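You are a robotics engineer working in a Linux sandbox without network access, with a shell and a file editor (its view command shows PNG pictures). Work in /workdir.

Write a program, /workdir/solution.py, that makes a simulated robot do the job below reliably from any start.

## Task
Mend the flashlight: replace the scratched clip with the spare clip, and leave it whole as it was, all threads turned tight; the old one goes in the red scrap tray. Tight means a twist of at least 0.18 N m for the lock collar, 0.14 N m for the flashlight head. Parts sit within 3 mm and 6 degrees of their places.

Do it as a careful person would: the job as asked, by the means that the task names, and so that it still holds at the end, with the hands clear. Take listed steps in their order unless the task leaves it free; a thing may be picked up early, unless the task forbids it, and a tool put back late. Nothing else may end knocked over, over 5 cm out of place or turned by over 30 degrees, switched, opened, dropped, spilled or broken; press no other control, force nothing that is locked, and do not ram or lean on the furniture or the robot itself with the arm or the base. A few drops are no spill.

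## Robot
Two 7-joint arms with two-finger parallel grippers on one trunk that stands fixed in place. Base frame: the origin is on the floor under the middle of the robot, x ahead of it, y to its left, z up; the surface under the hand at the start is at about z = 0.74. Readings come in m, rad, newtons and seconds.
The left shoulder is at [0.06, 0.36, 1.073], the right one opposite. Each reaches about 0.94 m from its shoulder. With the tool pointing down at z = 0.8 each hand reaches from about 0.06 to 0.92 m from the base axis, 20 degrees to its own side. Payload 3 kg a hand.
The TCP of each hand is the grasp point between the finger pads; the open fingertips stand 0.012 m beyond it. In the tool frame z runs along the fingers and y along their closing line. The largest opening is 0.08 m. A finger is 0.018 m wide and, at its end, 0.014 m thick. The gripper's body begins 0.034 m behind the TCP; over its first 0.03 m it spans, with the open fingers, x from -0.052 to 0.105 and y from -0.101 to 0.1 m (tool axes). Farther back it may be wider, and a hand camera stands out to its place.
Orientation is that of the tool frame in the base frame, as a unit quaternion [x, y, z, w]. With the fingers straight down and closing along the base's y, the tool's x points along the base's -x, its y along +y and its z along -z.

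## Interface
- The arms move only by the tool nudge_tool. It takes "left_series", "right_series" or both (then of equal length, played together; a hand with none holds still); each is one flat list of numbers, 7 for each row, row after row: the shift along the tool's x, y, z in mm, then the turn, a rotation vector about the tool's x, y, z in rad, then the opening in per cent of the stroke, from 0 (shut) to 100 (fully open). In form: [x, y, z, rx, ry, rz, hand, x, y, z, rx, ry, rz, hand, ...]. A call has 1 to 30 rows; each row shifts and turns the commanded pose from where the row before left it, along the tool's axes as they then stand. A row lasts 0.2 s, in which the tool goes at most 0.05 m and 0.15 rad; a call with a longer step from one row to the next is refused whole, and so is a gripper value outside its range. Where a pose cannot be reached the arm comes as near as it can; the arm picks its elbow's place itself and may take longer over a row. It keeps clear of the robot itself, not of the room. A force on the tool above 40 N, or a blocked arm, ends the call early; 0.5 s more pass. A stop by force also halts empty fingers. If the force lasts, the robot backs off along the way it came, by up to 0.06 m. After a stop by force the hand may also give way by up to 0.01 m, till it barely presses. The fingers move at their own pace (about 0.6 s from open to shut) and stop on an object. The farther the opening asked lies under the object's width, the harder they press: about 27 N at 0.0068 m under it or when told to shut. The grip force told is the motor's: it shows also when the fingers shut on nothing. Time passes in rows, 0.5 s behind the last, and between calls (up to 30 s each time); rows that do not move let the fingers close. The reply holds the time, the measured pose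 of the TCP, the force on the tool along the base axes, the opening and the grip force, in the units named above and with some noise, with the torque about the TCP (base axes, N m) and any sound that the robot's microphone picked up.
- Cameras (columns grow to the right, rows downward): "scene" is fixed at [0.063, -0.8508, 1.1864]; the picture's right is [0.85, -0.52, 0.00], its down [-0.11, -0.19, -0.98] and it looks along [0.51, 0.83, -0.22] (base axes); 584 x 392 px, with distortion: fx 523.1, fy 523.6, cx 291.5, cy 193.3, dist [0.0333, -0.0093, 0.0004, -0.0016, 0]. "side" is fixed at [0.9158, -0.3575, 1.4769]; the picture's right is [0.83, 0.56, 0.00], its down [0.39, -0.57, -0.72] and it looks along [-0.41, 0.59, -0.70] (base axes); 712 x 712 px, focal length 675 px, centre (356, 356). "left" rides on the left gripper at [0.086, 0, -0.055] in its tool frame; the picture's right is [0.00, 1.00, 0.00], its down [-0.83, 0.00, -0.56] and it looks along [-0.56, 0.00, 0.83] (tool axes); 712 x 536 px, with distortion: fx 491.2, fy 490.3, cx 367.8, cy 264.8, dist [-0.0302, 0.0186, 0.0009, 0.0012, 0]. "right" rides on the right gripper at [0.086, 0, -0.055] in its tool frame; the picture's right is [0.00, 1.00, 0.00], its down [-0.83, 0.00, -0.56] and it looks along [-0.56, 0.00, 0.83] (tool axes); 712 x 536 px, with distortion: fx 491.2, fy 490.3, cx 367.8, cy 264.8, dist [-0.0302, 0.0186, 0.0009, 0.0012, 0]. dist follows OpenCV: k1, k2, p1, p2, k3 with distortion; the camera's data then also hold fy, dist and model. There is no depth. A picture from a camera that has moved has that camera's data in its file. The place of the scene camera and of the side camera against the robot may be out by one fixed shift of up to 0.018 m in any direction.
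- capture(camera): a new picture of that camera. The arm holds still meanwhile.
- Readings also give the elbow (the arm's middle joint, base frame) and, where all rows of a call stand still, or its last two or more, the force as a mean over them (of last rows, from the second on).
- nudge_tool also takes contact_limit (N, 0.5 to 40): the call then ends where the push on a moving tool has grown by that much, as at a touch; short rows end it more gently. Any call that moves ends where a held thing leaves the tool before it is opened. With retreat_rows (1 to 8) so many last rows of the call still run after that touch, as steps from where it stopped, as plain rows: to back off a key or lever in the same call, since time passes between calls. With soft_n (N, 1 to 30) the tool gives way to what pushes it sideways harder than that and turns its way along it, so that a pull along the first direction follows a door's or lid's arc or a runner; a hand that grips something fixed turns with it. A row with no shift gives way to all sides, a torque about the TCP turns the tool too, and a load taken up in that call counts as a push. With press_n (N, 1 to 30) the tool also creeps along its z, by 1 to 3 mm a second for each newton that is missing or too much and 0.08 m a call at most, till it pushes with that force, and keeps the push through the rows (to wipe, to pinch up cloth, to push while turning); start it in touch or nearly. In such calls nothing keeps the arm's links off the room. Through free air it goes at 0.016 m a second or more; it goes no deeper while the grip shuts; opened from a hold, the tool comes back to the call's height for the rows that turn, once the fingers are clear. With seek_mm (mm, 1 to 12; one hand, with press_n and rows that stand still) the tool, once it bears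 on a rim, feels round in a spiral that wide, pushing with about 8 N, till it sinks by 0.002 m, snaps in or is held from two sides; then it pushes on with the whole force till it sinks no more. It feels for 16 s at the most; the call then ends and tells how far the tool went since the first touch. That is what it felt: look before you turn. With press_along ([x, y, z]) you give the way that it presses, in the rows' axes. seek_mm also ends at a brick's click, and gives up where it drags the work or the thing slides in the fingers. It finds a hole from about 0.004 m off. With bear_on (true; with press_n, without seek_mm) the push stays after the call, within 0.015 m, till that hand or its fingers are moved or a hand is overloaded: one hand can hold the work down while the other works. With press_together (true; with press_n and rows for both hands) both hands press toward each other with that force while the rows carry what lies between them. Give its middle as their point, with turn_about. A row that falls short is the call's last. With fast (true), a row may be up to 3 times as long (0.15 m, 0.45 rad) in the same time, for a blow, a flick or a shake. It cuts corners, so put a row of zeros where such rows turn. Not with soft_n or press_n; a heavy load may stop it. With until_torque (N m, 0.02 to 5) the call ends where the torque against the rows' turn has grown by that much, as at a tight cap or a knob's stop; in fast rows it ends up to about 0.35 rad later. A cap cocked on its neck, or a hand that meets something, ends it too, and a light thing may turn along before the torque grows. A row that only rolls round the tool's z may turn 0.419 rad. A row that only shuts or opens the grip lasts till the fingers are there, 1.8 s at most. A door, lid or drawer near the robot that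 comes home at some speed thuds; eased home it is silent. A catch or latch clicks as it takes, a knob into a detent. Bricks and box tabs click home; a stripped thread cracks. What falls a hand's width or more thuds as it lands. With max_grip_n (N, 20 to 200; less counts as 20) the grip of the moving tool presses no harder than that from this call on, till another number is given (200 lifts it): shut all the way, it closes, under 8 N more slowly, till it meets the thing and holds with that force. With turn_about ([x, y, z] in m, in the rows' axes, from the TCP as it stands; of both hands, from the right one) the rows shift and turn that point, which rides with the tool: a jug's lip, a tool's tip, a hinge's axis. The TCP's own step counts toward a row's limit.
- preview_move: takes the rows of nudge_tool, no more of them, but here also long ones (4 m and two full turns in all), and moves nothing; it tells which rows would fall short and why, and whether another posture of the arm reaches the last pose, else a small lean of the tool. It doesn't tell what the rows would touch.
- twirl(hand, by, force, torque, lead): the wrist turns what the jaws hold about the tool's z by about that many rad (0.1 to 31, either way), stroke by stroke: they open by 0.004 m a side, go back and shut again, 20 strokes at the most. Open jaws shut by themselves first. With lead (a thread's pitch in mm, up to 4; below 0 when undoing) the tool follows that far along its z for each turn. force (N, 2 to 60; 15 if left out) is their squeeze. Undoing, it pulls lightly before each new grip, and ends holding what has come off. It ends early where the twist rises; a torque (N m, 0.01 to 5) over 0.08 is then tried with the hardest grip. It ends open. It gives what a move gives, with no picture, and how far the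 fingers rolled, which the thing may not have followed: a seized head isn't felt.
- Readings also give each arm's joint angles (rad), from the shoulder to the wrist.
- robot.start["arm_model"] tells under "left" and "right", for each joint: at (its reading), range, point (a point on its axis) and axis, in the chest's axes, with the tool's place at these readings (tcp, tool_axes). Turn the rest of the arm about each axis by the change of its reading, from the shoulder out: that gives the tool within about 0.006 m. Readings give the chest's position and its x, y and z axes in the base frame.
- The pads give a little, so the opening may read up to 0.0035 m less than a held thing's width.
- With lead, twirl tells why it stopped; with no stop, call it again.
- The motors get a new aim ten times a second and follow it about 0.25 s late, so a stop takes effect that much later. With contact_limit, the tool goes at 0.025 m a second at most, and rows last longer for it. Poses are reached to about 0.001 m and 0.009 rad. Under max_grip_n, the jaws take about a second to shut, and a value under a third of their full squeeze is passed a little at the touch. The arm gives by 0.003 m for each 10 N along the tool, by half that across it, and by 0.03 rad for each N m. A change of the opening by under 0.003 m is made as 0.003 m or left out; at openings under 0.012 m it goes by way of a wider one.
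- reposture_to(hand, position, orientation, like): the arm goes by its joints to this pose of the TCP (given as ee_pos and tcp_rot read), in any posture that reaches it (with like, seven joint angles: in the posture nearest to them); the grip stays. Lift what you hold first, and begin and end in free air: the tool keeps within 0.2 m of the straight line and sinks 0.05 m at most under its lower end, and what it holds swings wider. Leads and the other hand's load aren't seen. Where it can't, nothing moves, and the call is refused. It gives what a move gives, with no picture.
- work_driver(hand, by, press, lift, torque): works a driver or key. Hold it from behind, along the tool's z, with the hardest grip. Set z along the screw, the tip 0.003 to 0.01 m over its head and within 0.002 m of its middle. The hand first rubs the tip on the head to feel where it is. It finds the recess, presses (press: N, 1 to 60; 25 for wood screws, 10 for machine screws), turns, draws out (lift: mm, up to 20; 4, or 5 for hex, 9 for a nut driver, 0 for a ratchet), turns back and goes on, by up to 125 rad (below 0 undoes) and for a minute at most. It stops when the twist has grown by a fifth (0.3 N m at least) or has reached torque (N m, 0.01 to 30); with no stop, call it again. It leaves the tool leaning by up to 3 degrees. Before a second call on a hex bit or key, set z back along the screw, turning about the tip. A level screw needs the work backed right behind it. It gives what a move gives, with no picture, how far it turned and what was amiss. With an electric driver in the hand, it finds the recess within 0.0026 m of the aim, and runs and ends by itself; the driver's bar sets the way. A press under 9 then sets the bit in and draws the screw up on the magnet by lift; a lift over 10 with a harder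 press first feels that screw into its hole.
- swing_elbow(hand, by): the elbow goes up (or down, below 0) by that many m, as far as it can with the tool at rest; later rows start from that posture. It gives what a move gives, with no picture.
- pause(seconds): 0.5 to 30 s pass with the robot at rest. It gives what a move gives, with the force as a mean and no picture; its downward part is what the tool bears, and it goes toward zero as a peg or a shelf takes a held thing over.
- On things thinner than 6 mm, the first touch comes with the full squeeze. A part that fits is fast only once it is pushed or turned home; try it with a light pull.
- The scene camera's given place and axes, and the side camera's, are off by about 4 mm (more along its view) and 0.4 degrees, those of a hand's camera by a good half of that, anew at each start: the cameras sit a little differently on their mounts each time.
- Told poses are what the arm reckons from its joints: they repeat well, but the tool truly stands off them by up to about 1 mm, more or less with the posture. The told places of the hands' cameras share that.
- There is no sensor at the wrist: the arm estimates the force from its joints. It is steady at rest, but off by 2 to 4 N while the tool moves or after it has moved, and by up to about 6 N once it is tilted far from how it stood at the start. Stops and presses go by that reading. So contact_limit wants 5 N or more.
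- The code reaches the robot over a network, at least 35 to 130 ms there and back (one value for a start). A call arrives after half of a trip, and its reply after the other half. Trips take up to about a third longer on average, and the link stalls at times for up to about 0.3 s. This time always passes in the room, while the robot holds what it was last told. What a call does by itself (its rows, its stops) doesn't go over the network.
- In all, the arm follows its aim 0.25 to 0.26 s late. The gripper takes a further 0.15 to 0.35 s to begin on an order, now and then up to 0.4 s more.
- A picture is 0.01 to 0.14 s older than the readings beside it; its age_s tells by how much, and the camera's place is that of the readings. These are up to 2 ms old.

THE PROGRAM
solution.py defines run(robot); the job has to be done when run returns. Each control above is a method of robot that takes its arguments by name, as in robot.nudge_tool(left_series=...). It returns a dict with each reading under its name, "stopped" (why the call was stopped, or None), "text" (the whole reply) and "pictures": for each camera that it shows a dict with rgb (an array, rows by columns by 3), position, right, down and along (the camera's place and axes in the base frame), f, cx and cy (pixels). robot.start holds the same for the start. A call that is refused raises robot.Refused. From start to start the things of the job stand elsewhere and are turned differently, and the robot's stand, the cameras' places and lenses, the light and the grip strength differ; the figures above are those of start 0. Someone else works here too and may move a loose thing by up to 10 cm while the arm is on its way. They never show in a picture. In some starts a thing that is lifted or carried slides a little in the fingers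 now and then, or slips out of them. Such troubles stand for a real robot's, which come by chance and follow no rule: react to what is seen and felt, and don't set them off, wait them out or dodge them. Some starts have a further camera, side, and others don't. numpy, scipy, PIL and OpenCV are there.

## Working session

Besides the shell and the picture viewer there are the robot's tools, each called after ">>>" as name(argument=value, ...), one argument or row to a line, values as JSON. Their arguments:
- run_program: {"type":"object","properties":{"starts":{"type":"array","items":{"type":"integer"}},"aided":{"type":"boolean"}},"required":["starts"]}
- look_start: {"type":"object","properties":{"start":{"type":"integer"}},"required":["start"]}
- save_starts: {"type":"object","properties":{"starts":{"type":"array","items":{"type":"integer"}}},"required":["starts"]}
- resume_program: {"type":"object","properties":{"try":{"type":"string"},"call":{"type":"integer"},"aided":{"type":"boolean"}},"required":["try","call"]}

Start 0 reads:
clock: 0.0
left_ee_pos: [0.4972, 0.3832, 1.1552]
left_tcp_rot: [0.0, 1.0, 0.0, 0.0]
left_ft_force: [0.0, 0.1, -0.2]
left_ft_torque: [0.01, -0.03, -0.03]
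left_finger_gap: 0.08
left_finger_force: 0.2
left_joint angles: [-0.005, -0.384, -0.042, 2.253, -0.016, 1.271, -0.04]
left_elbow: [0.0179, 0.3631, 1.3969]
right_ee_pos: [0.5254, -0.1223, 1.0612]
right_tcp_rot: [0.0, 1.0, 0.0, 0.001]
right_ft_force: [0.2, -0.1, 0.1]
right_ft_torque: [0.1, 0.0, -0.04]
right_finger_gap: 0.08
right_finger_force: 0.0
right_joint angles: [0.382, -0.065, 0.089, 2.171, 0.005, 1.033, 0.468]
right_elbow: [0.115, -0.3298, 1.394]
chest position: [-0.0, -0.0001, 1.0729]
chest axes: [[1.0, -0.0002, 0.0], [0.0002, 1.0, 0.0], [0.0, 0.0, 1.0]]
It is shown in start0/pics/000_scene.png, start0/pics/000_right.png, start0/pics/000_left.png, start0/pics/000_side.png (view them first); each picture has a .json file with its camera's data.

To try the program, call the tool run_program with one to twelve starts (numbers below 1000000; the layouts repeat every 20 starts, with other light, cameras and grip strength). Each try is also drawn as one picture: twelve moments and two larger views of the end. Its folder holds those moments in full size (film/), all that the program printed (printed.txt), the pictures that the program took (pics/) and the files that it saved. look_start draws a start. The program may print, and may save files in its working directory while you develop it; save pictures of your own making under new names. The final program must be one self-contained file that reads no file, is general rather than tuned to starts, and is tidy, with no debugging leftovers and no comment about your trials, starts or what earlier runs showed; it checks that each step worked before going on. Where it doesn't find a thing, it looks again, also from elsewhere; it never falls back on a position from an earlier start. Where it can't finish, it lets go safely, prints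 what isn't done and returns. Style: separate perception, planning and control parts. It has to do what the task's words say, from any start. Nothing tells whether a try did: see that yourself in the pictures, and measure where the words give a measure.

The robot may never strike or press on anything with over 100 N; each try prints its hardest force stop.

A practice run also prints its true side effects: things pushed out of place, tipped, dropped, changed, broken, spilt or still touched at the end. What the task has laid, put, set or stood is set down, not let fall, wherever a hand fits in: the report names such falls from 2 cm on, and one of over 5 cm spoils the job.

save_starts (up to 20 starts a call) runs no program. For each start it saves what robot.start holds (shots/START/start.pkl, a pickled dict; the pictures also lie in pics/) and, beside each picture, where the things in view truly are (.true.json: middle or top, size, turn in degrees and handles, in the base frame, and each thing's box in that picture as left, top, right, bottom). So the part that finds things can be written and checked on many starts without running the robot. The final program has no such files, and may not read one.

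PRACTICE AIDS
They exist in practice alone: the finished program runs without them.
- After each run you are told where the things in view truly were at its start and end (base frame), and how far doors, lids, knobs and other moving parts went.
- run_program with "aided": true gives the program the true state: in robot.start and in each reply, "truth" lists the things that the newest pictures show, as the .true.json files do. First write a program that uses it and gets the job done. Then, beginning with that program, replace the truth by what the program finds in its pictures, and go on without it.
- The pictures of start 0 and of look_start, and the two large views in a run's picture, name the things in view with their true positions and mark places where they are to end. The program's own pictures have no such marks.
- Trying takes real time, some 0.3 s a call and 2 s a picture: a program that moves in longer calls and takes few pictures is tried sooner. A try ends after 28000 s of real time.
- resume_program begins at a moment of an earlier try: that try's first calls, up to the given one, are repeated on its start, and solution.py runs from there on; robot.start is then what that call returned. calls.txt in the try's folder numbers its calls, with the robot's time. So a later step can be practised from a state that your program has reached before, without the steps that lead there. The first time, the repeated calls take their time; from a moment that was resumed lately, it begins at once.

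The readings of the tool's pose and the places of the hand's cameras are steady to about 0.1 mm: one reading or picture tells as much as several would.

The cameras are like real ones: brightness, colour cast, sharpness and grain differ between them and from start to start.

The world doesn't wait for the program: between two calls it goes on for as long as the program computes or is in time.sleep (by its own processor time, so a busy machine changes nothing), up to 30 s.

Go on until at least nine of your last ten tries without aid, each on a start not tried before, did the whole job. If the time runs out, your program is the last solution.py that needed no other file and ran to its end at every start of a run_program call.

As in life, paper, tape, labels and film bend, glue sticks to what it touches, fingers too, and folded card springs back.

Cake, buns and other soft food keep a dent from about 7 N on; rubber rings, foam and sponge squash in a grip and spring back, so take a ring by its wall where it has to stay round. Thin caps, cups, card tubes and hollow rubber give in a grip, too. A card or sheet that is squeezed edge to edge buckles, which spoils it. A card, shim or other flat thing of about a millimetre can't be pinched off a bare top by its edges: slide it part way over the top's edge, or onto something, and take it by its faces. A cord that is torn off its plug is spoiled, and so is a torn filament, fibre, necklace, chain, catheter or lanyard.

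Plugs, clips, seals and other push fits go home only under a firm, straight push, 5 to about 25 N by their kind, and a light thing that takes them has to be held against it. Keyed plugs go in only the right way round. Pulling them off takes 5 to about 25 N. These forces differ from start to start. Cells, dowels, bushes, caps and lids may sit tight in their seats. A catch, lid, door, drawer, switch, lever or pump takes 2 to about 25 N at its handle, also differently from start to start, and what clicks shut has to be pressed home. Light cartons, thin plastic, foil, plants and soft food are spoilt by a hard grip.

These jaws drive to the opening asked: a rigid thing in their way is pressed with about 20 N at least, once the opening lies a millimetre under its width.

```bash
cd /workdir; ls -laR . | head -60; cat start0/pics/*.json; nproc; python3 -c "import cv2, scipy, numpy; print(cv2.__version__, scipy.__version__, numpy.__version__)"
```

```text
.:
total 16
drwxr-xr-x  4 agent agent 4096 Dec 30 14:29 .
drwxr-xr-x 22 root  root  4096 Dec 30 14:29 ..
drwxr-xr-x  2 agent agent 4096 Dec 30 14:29 pics
drwxr-xr-x  3 agent agent 4096 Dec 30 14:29 start0

./pics:
total 8
drwxr-xr-x 2 agent agent 4096 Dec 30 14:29 .
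drwxr-xr-x 4 agent agent 4096 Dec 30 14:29 ..

./start0:
total 12
drwxr-xr-x 3 agent agent 4096 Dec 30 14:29 .
drwxr-xr-x 4 agent agent 4096 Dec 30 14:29 ..
drwxr-xr-x 2 agent agent 4096 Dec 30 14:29 pics

./start0/pics:
total 1920
drwxr-xr-x 2 agent agent   4096 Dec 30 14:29 .
drwxr-xr-x 3 agent agent   4096 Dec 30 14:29 ..
-rw-r--r-- 1 agent agent    270 Jan  1  1970 000_left.json
-rw-r--r-- 1 agent agent 419198 Jan  1  1970 000_left.png
-rw-r--r-- 1 agent agent    274 Jan  1  1970 000_right.json
-rw-r--r-- 1 agent agent 543539 Jan  1  1970 000_right.png
-rw-r--r-- 1 agent agent    275 Jan  1  1970 000_scene.json
-rw-r--r-- 1 agent agent 320606 Jan  1  1970 000_scene.png
-rw-r--r-- 1 agent agent    197 Jan  1  1970 000_side.json
-rw-r--r-- 1 agent agent 650802 Jan  1  1970 000_side.png
{"position": [0.412, 0.3829, 1.2094], "right": [0.0002, 1.0, 0.001], "down": [0.8273, -0.0007, 0.5617], "along": [0.5617, 0.0007, -0.8273], "f": 491.2, "cx": 367.8, "cy": 264.8, "fy": 490.3, "dist": [-0.0302, 0.0186, 0.0009, 0.0012, 0], "model": "radial", "age_s": 0.02}{"position": [0.4402, -0.1237, 1.1161], "right": [0.0001, 1.0, 0.0006], "down": [0.8263, -0.0004, 0.5632], "along": [0.5632, 0.0005, -0.8263], "f": 491.2, "cx": 367.8, "cy": 264.8, "fy": 490.3, "dist": [-0.0302, 0.0186, 0.0009, 0.0012, 0], "model": "radial", "age_s": 0.051}{"position": [0.063, -0.8508, 1.1864], "right": [0.8532, -0.5216, 0.0], "down": [-0.1136, -0.1858, -0.976], "along": [0.509, 0.8328, -0.2177], "f": 523.1, "cx": 291.5, "cy": 193.3, "fy": 523.6, "dist": [0.0333, -0.0093, 0.0004, -0.0016, 0], "model": "radial", "age_s": 0.086}{"position": [0.9158, -0.3575, 1.4769], "right": [0.8256, 0.5642, 0.0], "down": [0.3929, -0.5749, -0.7178], "along": [-0.405, 0.5926, -0.6963], "f": 674.8, "cx": 356.0, "cy": 356.0, "age_s":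 0.082}2
4.12.0 1.16.1 2.3.5
```

View /workdir/start0/pics/000_scene.png

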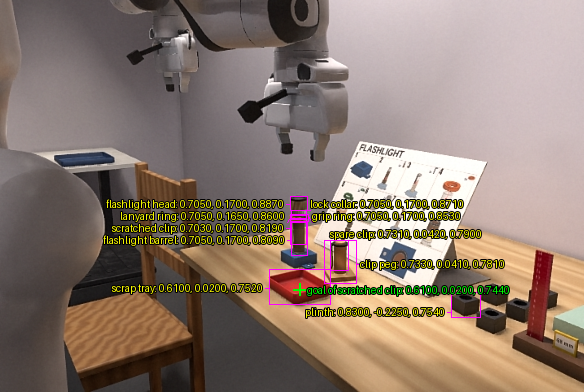

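View /workdir/start0/pics/000_right.png

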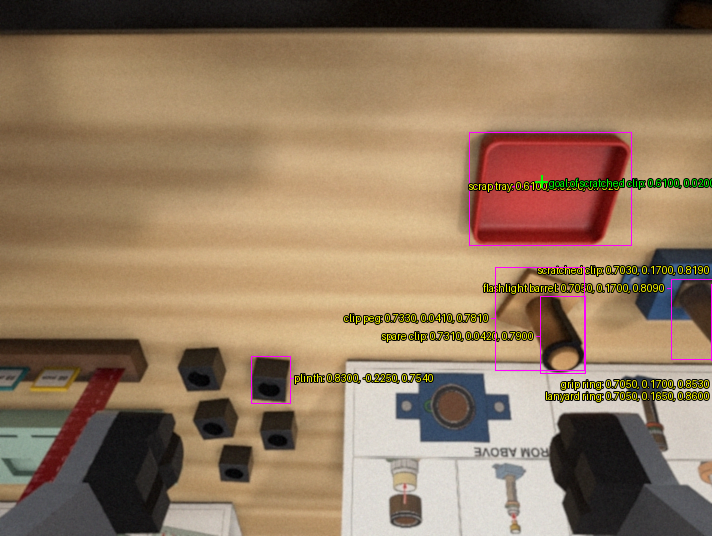

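View /workdir/start0/pics/000_left.png

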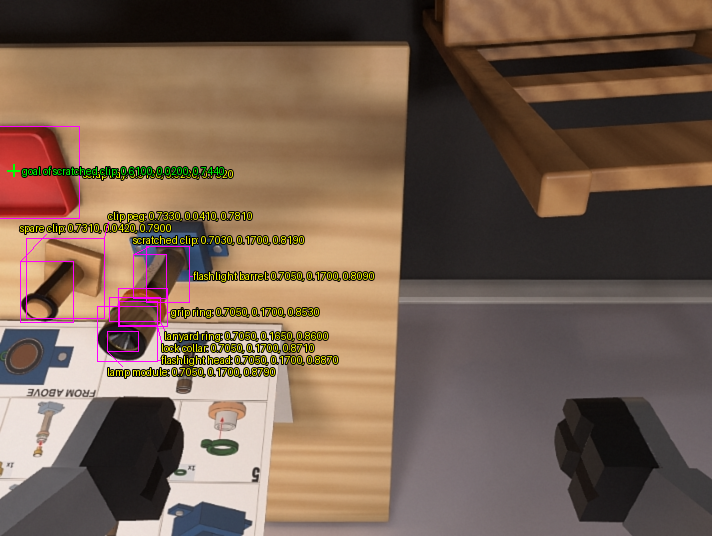

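View /workdir/start0/pics/000_side.png

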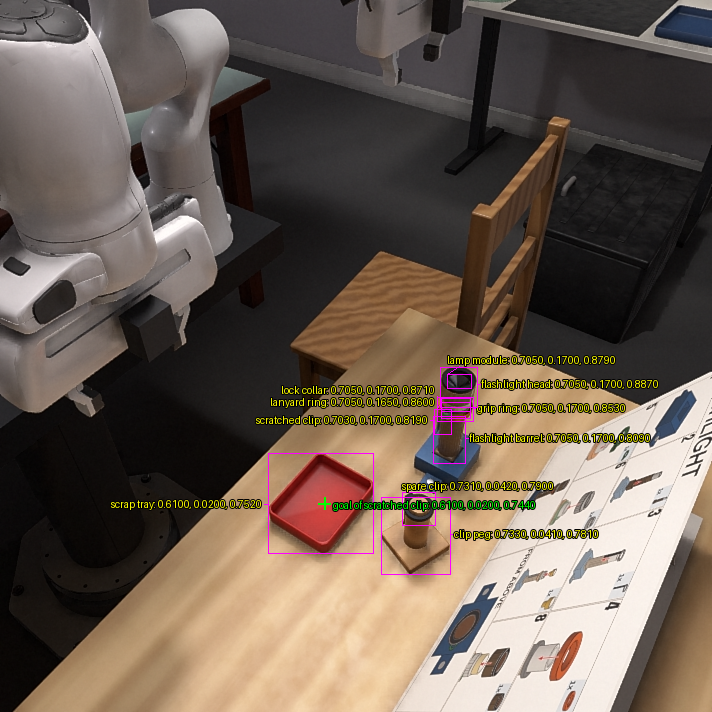

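>>> save_starts(
  starts=[0,1,2,3,4,5,6,7,8,9,10,11,12,13,14,15,16,17,18,19],
)

```text
shots/0: start.pkl, pics/000_scene.true.json, pics/000_right.true.json, pics/000_left.true.json, pics/000_side.true.json
shots/1: start.pkl, pics/000_scene.true.json, pics/000_right.true.json, pics/000_left.true.json, pics/000_side.true.json
shots/2: start.pkl, pics/000_scene.true.json, pics/000_right.true.json, pics/000_left.true.json, pics/000_side.true.json
shots/3: start.pkl, pics/000_scene.true.json, pics/000_right.true.json, pics/000_left.true.json, pics/000_side.true.json
shots/4: start.pkl, pics/000_scene.true.json, pics/000_right.true.json, pics/000_left.true.json, pics/000_side.true.json
shots/5: start.pkl, pics/000_scene.true.json, pics/000_right.true.json, pics/000_left.true.json, pics/000_side.true.json
shots/6: start.pkl, pics/000_scene.true.json, pics/000_right.true.json, pics/000_left.true.json, pics/000_side.true.json
shots/7: start.pkl, pics/000_scene.true.json, pics/000_right.true.json, pics/000_left.true.json, pics/000_side.true.json
shots/8: start.pkl, pics/000_scene.true.json, pics/000_right.true.json, pics/000_left.true.json, pics/000_side.true.json
shots/9: start.pkl, pics/000_scene.true.json, pics/000_right.true.json, pics/000_left.true.json, pics/000_side.true.json
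shots/10: start.pkl, pics/000_scene.true.json, pics/000_right.true.json, pics/000_left.true.json, pics/000_side.true.json
shots/11: start.pkl, pics/000_scene.true.json, pics/000_right.true.json, pics/000_left.true.json, pics/000_side.true.json
shots/12: start.pkl, pics/000_scene.true.json, pics/000_right.true.json, pics/000_left.true.json, pics/000_side.true.json
shots/13: start.pkl, pics/000_scene.true.json, pics/000_right.true.json, pics/000_left.true.json, pics/000_side.true.json
shots/14: start.pkl, pics/000_scene.true.json, pics/000_right.true.json, pics/000_left.true.json, pics/000_side.true.json
shots/15: start.pkl, pics/000_scene.true.json, pics/000_right.true.json, pics/000_left.true.json, pics/000_side.true.json
shots/16: start.pkl, pics/000_scene.true.json, pics/000_right.true.json, pics/000_left.true.json, pics/000_side.true.json
shots/17: start.pkl, pics/000_scene.true.json, pics/000_right.true.json, pics/000_left.true.json, pics/000_side.true.json
shots/18: start.pkl, pics/000_scene.true.json, pics/000_right.true.json, pics/000_left.true.json, pics/000_side.true.json
shots/19: start.pkl, pics/000_scene.true.json, pics/000_right.true.json, pics/000_left.true.json, pics/000_side.true.json
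```

```bash
cd /workdir; ls shots/0 shots/0/pics; cat shots/0/pics/000_side.true.json; echo; cat shots/0/pics/000_scene.true.json; python3 -c "
import pickle
s=pickle.load(open('shots/0/start.pkl','rb'))
for k,v in s.items():
    if k=='pictures':
        for c,p in v.items(): print(c,{a:(b.shape if a=='rgb' else b) for a,b in p.items()})
    else: print(k,v)
"
```

```text
shots/0:
pics
start.pkl

shots/0/pics:
000_left.json
000_left.png
000_left.true.json
000_right.json
000_right.png
000_right.true.json
000_scene.json
000_scene.png
000_scene.true.json
000_side.json
000_side.png
000_side.true.json
{"time_s": 0.0, "things": [{"name": "flashlight barrel", "centre": [0.705, 0.17, 0.809], "size": [0.03, 0.03, 0.126], "yaw": -90.0, "tilt": 0, "foot_top_z": [0.746, 0.872], "box": [433, 416, 465, 463]}, {"name": "spare clip", "centre": [0.731, 0.042, 0.79], "size": [0.035, 0.037, 0.06], "yaw": -112.0, "tilt": 0, "foot_top_z": [0.76, 0.82], "box": [402, 492, 435, 525]}, {"name": "grip ring", "centre": [0.705, 0.17, 0.853], "size": [0.043, 0.041, 0.008], "yaw": -90.0, "tilt": 0, "foot_top_z": [0.849, 0.857], "box": [437, 397, 473, 421]}, {"name": "lanyard ring", "centre": [0.705, 0.165, 0.86], "size": [0.045, 0.033, 0.006], "yaw": -90.0, "tilt": 0, "foot_top_z": [0.857, 0.863], "box": [441, 402, 470, 418]}, {"name": "lamp module", "centre": [0.705, 0.17, 0.879], "size": [0.03, 0.03, 0.03], "yaw": -90.0, "tilt": 0, "foot_top_z": [0.864, 0.894], "box": [447, 374, 471, 388]}, {"name": "lock collar", "centre": [0.705, 0.17, 0.871], "size": [0.036, 0.034, 0.017], "yaw": -90.0, "tilt": 0, "foot_top_z": [0.863, 0.88], "box": [441, 398, 470, 411]}, {"name": "flashlight head", "centre": [0.705, 0.17, 0.887], "size": [0.041, 0.039, 0.027], "yaw": -90.0, "tilt": 0, "foot_top_z": [0.874, 0.901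], "box": [440, 367, 477, 407]}, {"name": "scratched clip", "centre": [0.703, 0.17, 0.819], "size": [0.035, 0.037, 0.06], "yaw": -90.0, "tilt": 0, "foot_top_z": [0.789, 0.849], "box": [434, 409, 451, 434]}, {"name": "red scrap tray", "top": [0.61, 0.02, 0.744], "size": [0.104, 0.084], "yaw": -90.0}, {"name": "scrap tray", "centre": [0.61, 0.02, 0.752], "size": [0.11, 0.09, 0.025], "yaw": -90.0, "tilt": 0, "foot_top_z": [0.74, 0.765], "box": [268, 453, 373, 553]}, {"name": "clip peg", "centre": [0.733, 0.041, 0.781], "size": [0.06, 0.06, 0.083], "yaw": -112.0, "tilt": 0, "foot_top_z": [0.74, 0.823], "box": [381, 497, 450, 574]}, {"name": "plinth", "centre": [0.83, -0.225, 0.754], "size": [0.036, 0.036, 0.028], "yaw": -97.0, "tilt": 0, "foot_top_z": [0.74, 0.768]}]}
{"time_s": 0.0, "things": [{"name": "flashlight barrel", "centre": [0.705, 0.17, 0.809], "size": [0.03, 0.03, 0.126], "yaw": -90.0, "tilt": 0, "foot_top_z": [0.746, 0.872], "box": [291, 222, 307, 255]}, {"name": "spare clip", "centre": [0.731, 0.042, 0.79], "size": [0.035, 0.037, 0.06], "yaw": -112.0, "tilt": 0, "foot_top_z": [0.76, 0.82], "box": [330, 240, 348, 270]}, {"name": "grip ring", "centre": [0.705, 0.17, 0.853], "size": [0.043, 0.041, 0.008], "yaw": -90.0, "tilt": 0, "foot_top_z": [0.849, 0.857], "box": [290, 214, 308, 221]}, {"name": "lanyard ring", "centre": [0.705, 0.165, 0.86], "size": [0.045, 0.033, 0.006], "yaw": -90.0, "tilt": 0, "foot_top_z": [0.857, 0.863], "box": [291, 214, 306, 218]}, {"name": "lamp module", "centre": [0.705, 0.17, 0.879], "size": [0.03, 0.03, 0.03], "yaw": -90.0, "tilt": 0, "foot_top_z": [0.864, 0.894]}, {"name": "lock collar", "centre": [0.705, 0.17, 0.871], "size": [0.036, 0.034, 0.017], "yaw": -90.0, "tilt": 0, "foot_top_z": [0.863, 0.88], "box": [291, 210, 306, 215]},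 {"name": "flashlight head", "centre": [0.705, 0.17, 0.887], "size": [0.041, 0.039, 0.027], "yaw": -90.0, "tilt": 0, "foot_top_z": [0.874, 0.901], "box": [290, 196, 307, 210]}, {"name": "scratched clip", "centre": [0.703, 0.17, 0.819], "size": [0.035, 0.037, 0.06], "yaw": -90.0, "tilt": 0, "foot_top_z": [0.789, 0.849], "box": [290, 219, 306, 244]}, {"name": "red scrap tray", "top": [0.61, 0.02, 0.744], "size": [0.104, 0.084], "yaw": -90.0}, {"name": "scrap tray", "centre": [0.61, 0.02, 0.752], "size": [0.11, 0.09, 0.025], "yaw": -90.0, "tilt": 0, "foot_top_z": [0.74, 0.765], "box": [269, 269, 330, 304]}, {"name": "clip peg", "centre": [0.733, 0.041, 0.781], "size": [0.06, 0.06, 0.083], "yaw": -112.0, "tilt": 0, "foot_top_z": [0.74, 0.823], "box": [324, 240, 356, 283]}, {"name": "plinth", "centre": [0.83, -0.225, 0.754], "size": [0.036, 0.036, 0.028], "yaw": -97.0, "tilt": 0, "foot_top_z": [0.74, 0.768], "box": [451, 292, 480, 317]}]}stopped None
text clock: 0.0
left_ee_pos: [0.4972, 0.3832, 1.1552]
left_tcp_rot: [0.0, 1.0, 0.0, 0.0]
left_ft_force: [0.0, 0.1, -0.2]
left_ft_torque: [0.01, -0.03, -0.03]
left_finger_gap: 0.08
left_finger_force: 0.2
left_joint angles: [-0.005, -0.384, -0.042, 2.253, -0.016, 1.271, -0.04]
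left_elbow: [0.0179, 0.3631, 1.3969]
right_ee_pos: [0.5254, -0.1223, 1.0612]
right_tcp_rot: [0.0, 1.0, 0.0, 0.001]
right_ft_force: [0.2, -0.1, 0.1]
right_ft_torque: [0.1, 0.0, -0.04]
right_finger_gap: 0.08
right_finger_force: 0.0
right_joint angles: [0.382, -0.065, 0.089, 2.171, 0.005, 1.033, 0.468]
right_elbow: [0.115, -0.3298, 1.394]
chest position: [-0.0, -0.0001, 1.0729]
chest axes: [[1.0, -0.0002, 0.0], [0.0002, 1.0, 0.0], [0.0, 0.0, 1.0]]
clock 0.0
left_ee_pos [0.4972, 0.3832, 1.1552]
left_tcp_rot [0.0, 1.0, 0.0, 0.0]
left_ft_force [0.0, 0.1, -0.2]
left_ft_torque [0.01, -0.03, -0.03]
left_finger_gap 0.08
left_finger_force 0.2
left_joint angles [-0.005, -0.384, -0.042, 2.253, -0.016, 1.271, -0.04]
left_elbow [0.0179, 0.3631, 1.3969]
right_ee_pos [0.5254, -0.1223, 1.0612]
right_tcp_rot [0.0, 1.0, 0.0, 0.001]
right_ft_force [0.2, -0.1, 0.1]
right_ft_torque [0.1, 0.0, -0.04]
right_finger_gap 0.08
right_finger_force 0.0
right_joint angles [0.382, -0.065, 0.089, 2.171, 0.005, 1.033, 0.468]
right_elbow [0.115, -0.3298, 1.394]
chest position [-0.0, -0.0001, 1.0729]
chest axes [[1.0, -0.0002, 0.0], [0.0002, 1.0, 0.0], [0.0, 0.0, 1.0]]
scene {'position': array([ 0.063 , -0.8508,  1.1864]), 'right': array([ 0.8532, -0.5216,  0.    ]), 'down': array([-0.1136, -0.1858, -0.976 ]), 'along': array([ 0.509 ,  0.8328, -0.2177]), 'f': 523.1, 'cx': 291.5, 'cy': 193.3, 'fy': 523.6, 'dist': array([ 0.0333, -0.0093,  0.0004, -0.0016,  0.    ]), 'model': 'radial', 'age_s': 0.086, 'rgb': (392, 584, 3)}
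right {'position': array([ 0.4402, -0.1237,  1.1161]), 'right': array([1.e-04, 1.e+00, 6.e-04]), 'down': array([ 8.263e-01, -4.000e-04,  5.632e-01]), 'along': array([ 5.632e-01,  5.000e-04, -8.263e-01]), 'f': 491.2, 'cx': 367.8, 'cy': 264.8, 'fy': 490.3, 'dist': array([-0.0302,  0.0186,  0.0009,  0.0012,  0.    ]), 'model': 'radial', 'age_s': 0.051, 'rgb': (536, 712, 3)}
left {'position': array([0.412 , 0.3829, 1.2094]), 'right': array([2.e-04, 1.e+00, 1.e-03]), 'down': array([ 8.273e-01, -7.000e-04,  5.617e-01]), 'along': array([ 5.617e-01,  7.000e-04, -8.273e-01]), 'f': 491.2, 'cx': 367.8, 'cy': 264.8, 'fy': 490.3, 'dist': array([-0.0302,  0.0186,  0.0009,  0.0012,  0.    ]), 'model': 'radial', 'age_s': 0.02, 'rgb': (536, 712, 3)}
side {'position': array([ 0.9158, -0.3575,  1.4769]), 'right': array([0.8256, 0.5642, 0.    ]), 'down': array([ 0.3929, -0.5749, -0.7178]), 'along': array([-0.405 ,  0.5926, -0.6963]), 'f': 674.8, 'cx': 356.0, 'cy': 356.0, 'age_s': 0.082, 'rgb': (712, 712, 3)}
arm_model {'left': {'at': [-0.00541, -0.38327, -0.04171, 2.25392, -0.01606, 1.27147, -0.03944], 'range': [[-2.86234, 2.86234], [-1.72788, 1.72788], [-2.86234, 2.86234], [0.10472, 3.03687], [-2.86234, 2.86234], [-0.57596, 3.12414], [-3.64774, 2.07694]], 'point': [[0.06, 0.36, 0.0], [0.06, 0.36, 0.0], [-0.0582, 0.3594, 0.2931], [0.0182, 0.3632, 0.3239], [0.4091, 0.3799, 0.2892], [0.4091, 0.3799, 0.2892], [0.497, 0.3834, 0.1821]], 'axis': [[0.0, 0.0, -1.0], [-0.0053, 1.0, 0.0], [0.374, 0.002, -0.9274], [-0.0441, 0.9989, -0.0156], [-0.9546, -0.0375, 0.2956], [-0.0393, 0.9992, -0.0002], [0.0007, 0.0002, 1.0]], 'slides': [False, False, False, False, False, False, False], 'tcp': [0.4969, 0.3833, 0.0821], 'tool_axes': [[-1.0, 0.0002, 0.0007], [0.0002, 1.0, -0.0002], [-0.0007, -0.0002, -1.0]]},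 'right': {'at': [0.38188, -0.06388, 0.08936, 2.17136, 0.00541, 1.03289, 0.46827], 'range': [[-2.86234, 2.86234], [-1.72788, 1.72788], [-2.86234, 2.86234], [0.10472, 3.03687], [-2.86234, 2.86234], [-0.57596, 3.12414], [-3.64774, 2.07694]], 'point': [[0.06, -0.36, 0.0], [0.06, -0.36, 0.0], [0.0413, -0.3675, 0.3154], [0.1146, -0.3301, 0.3206], [0.4466, -0.1619, 0.1951], [0.4466, -0.1619, 0.1951], [0.5253, -0.1222, 0.0882]], 'axis': [[0.0, 0.0, 1.0], [-0.3726, 0.928, 0.0], [-0.0592, -0.0238, 0.998], [-0.4538, 0.8911, -0.0057], [0.767, 0.3874, -0.5115], [-0.4513, 0.8924, -0.001], [0.0013, -0.0005, -1.0]], 'slides': [False, False, False, False, False, False, False], 'tcp': [0.5254, -0.1223, -0.0118], 'tool_axes': [[-1.0, 0.0001, -0.0013], [0.0001, 1.0, -0.0005], [0.0013, -0.0005, -1.0]]}}
```

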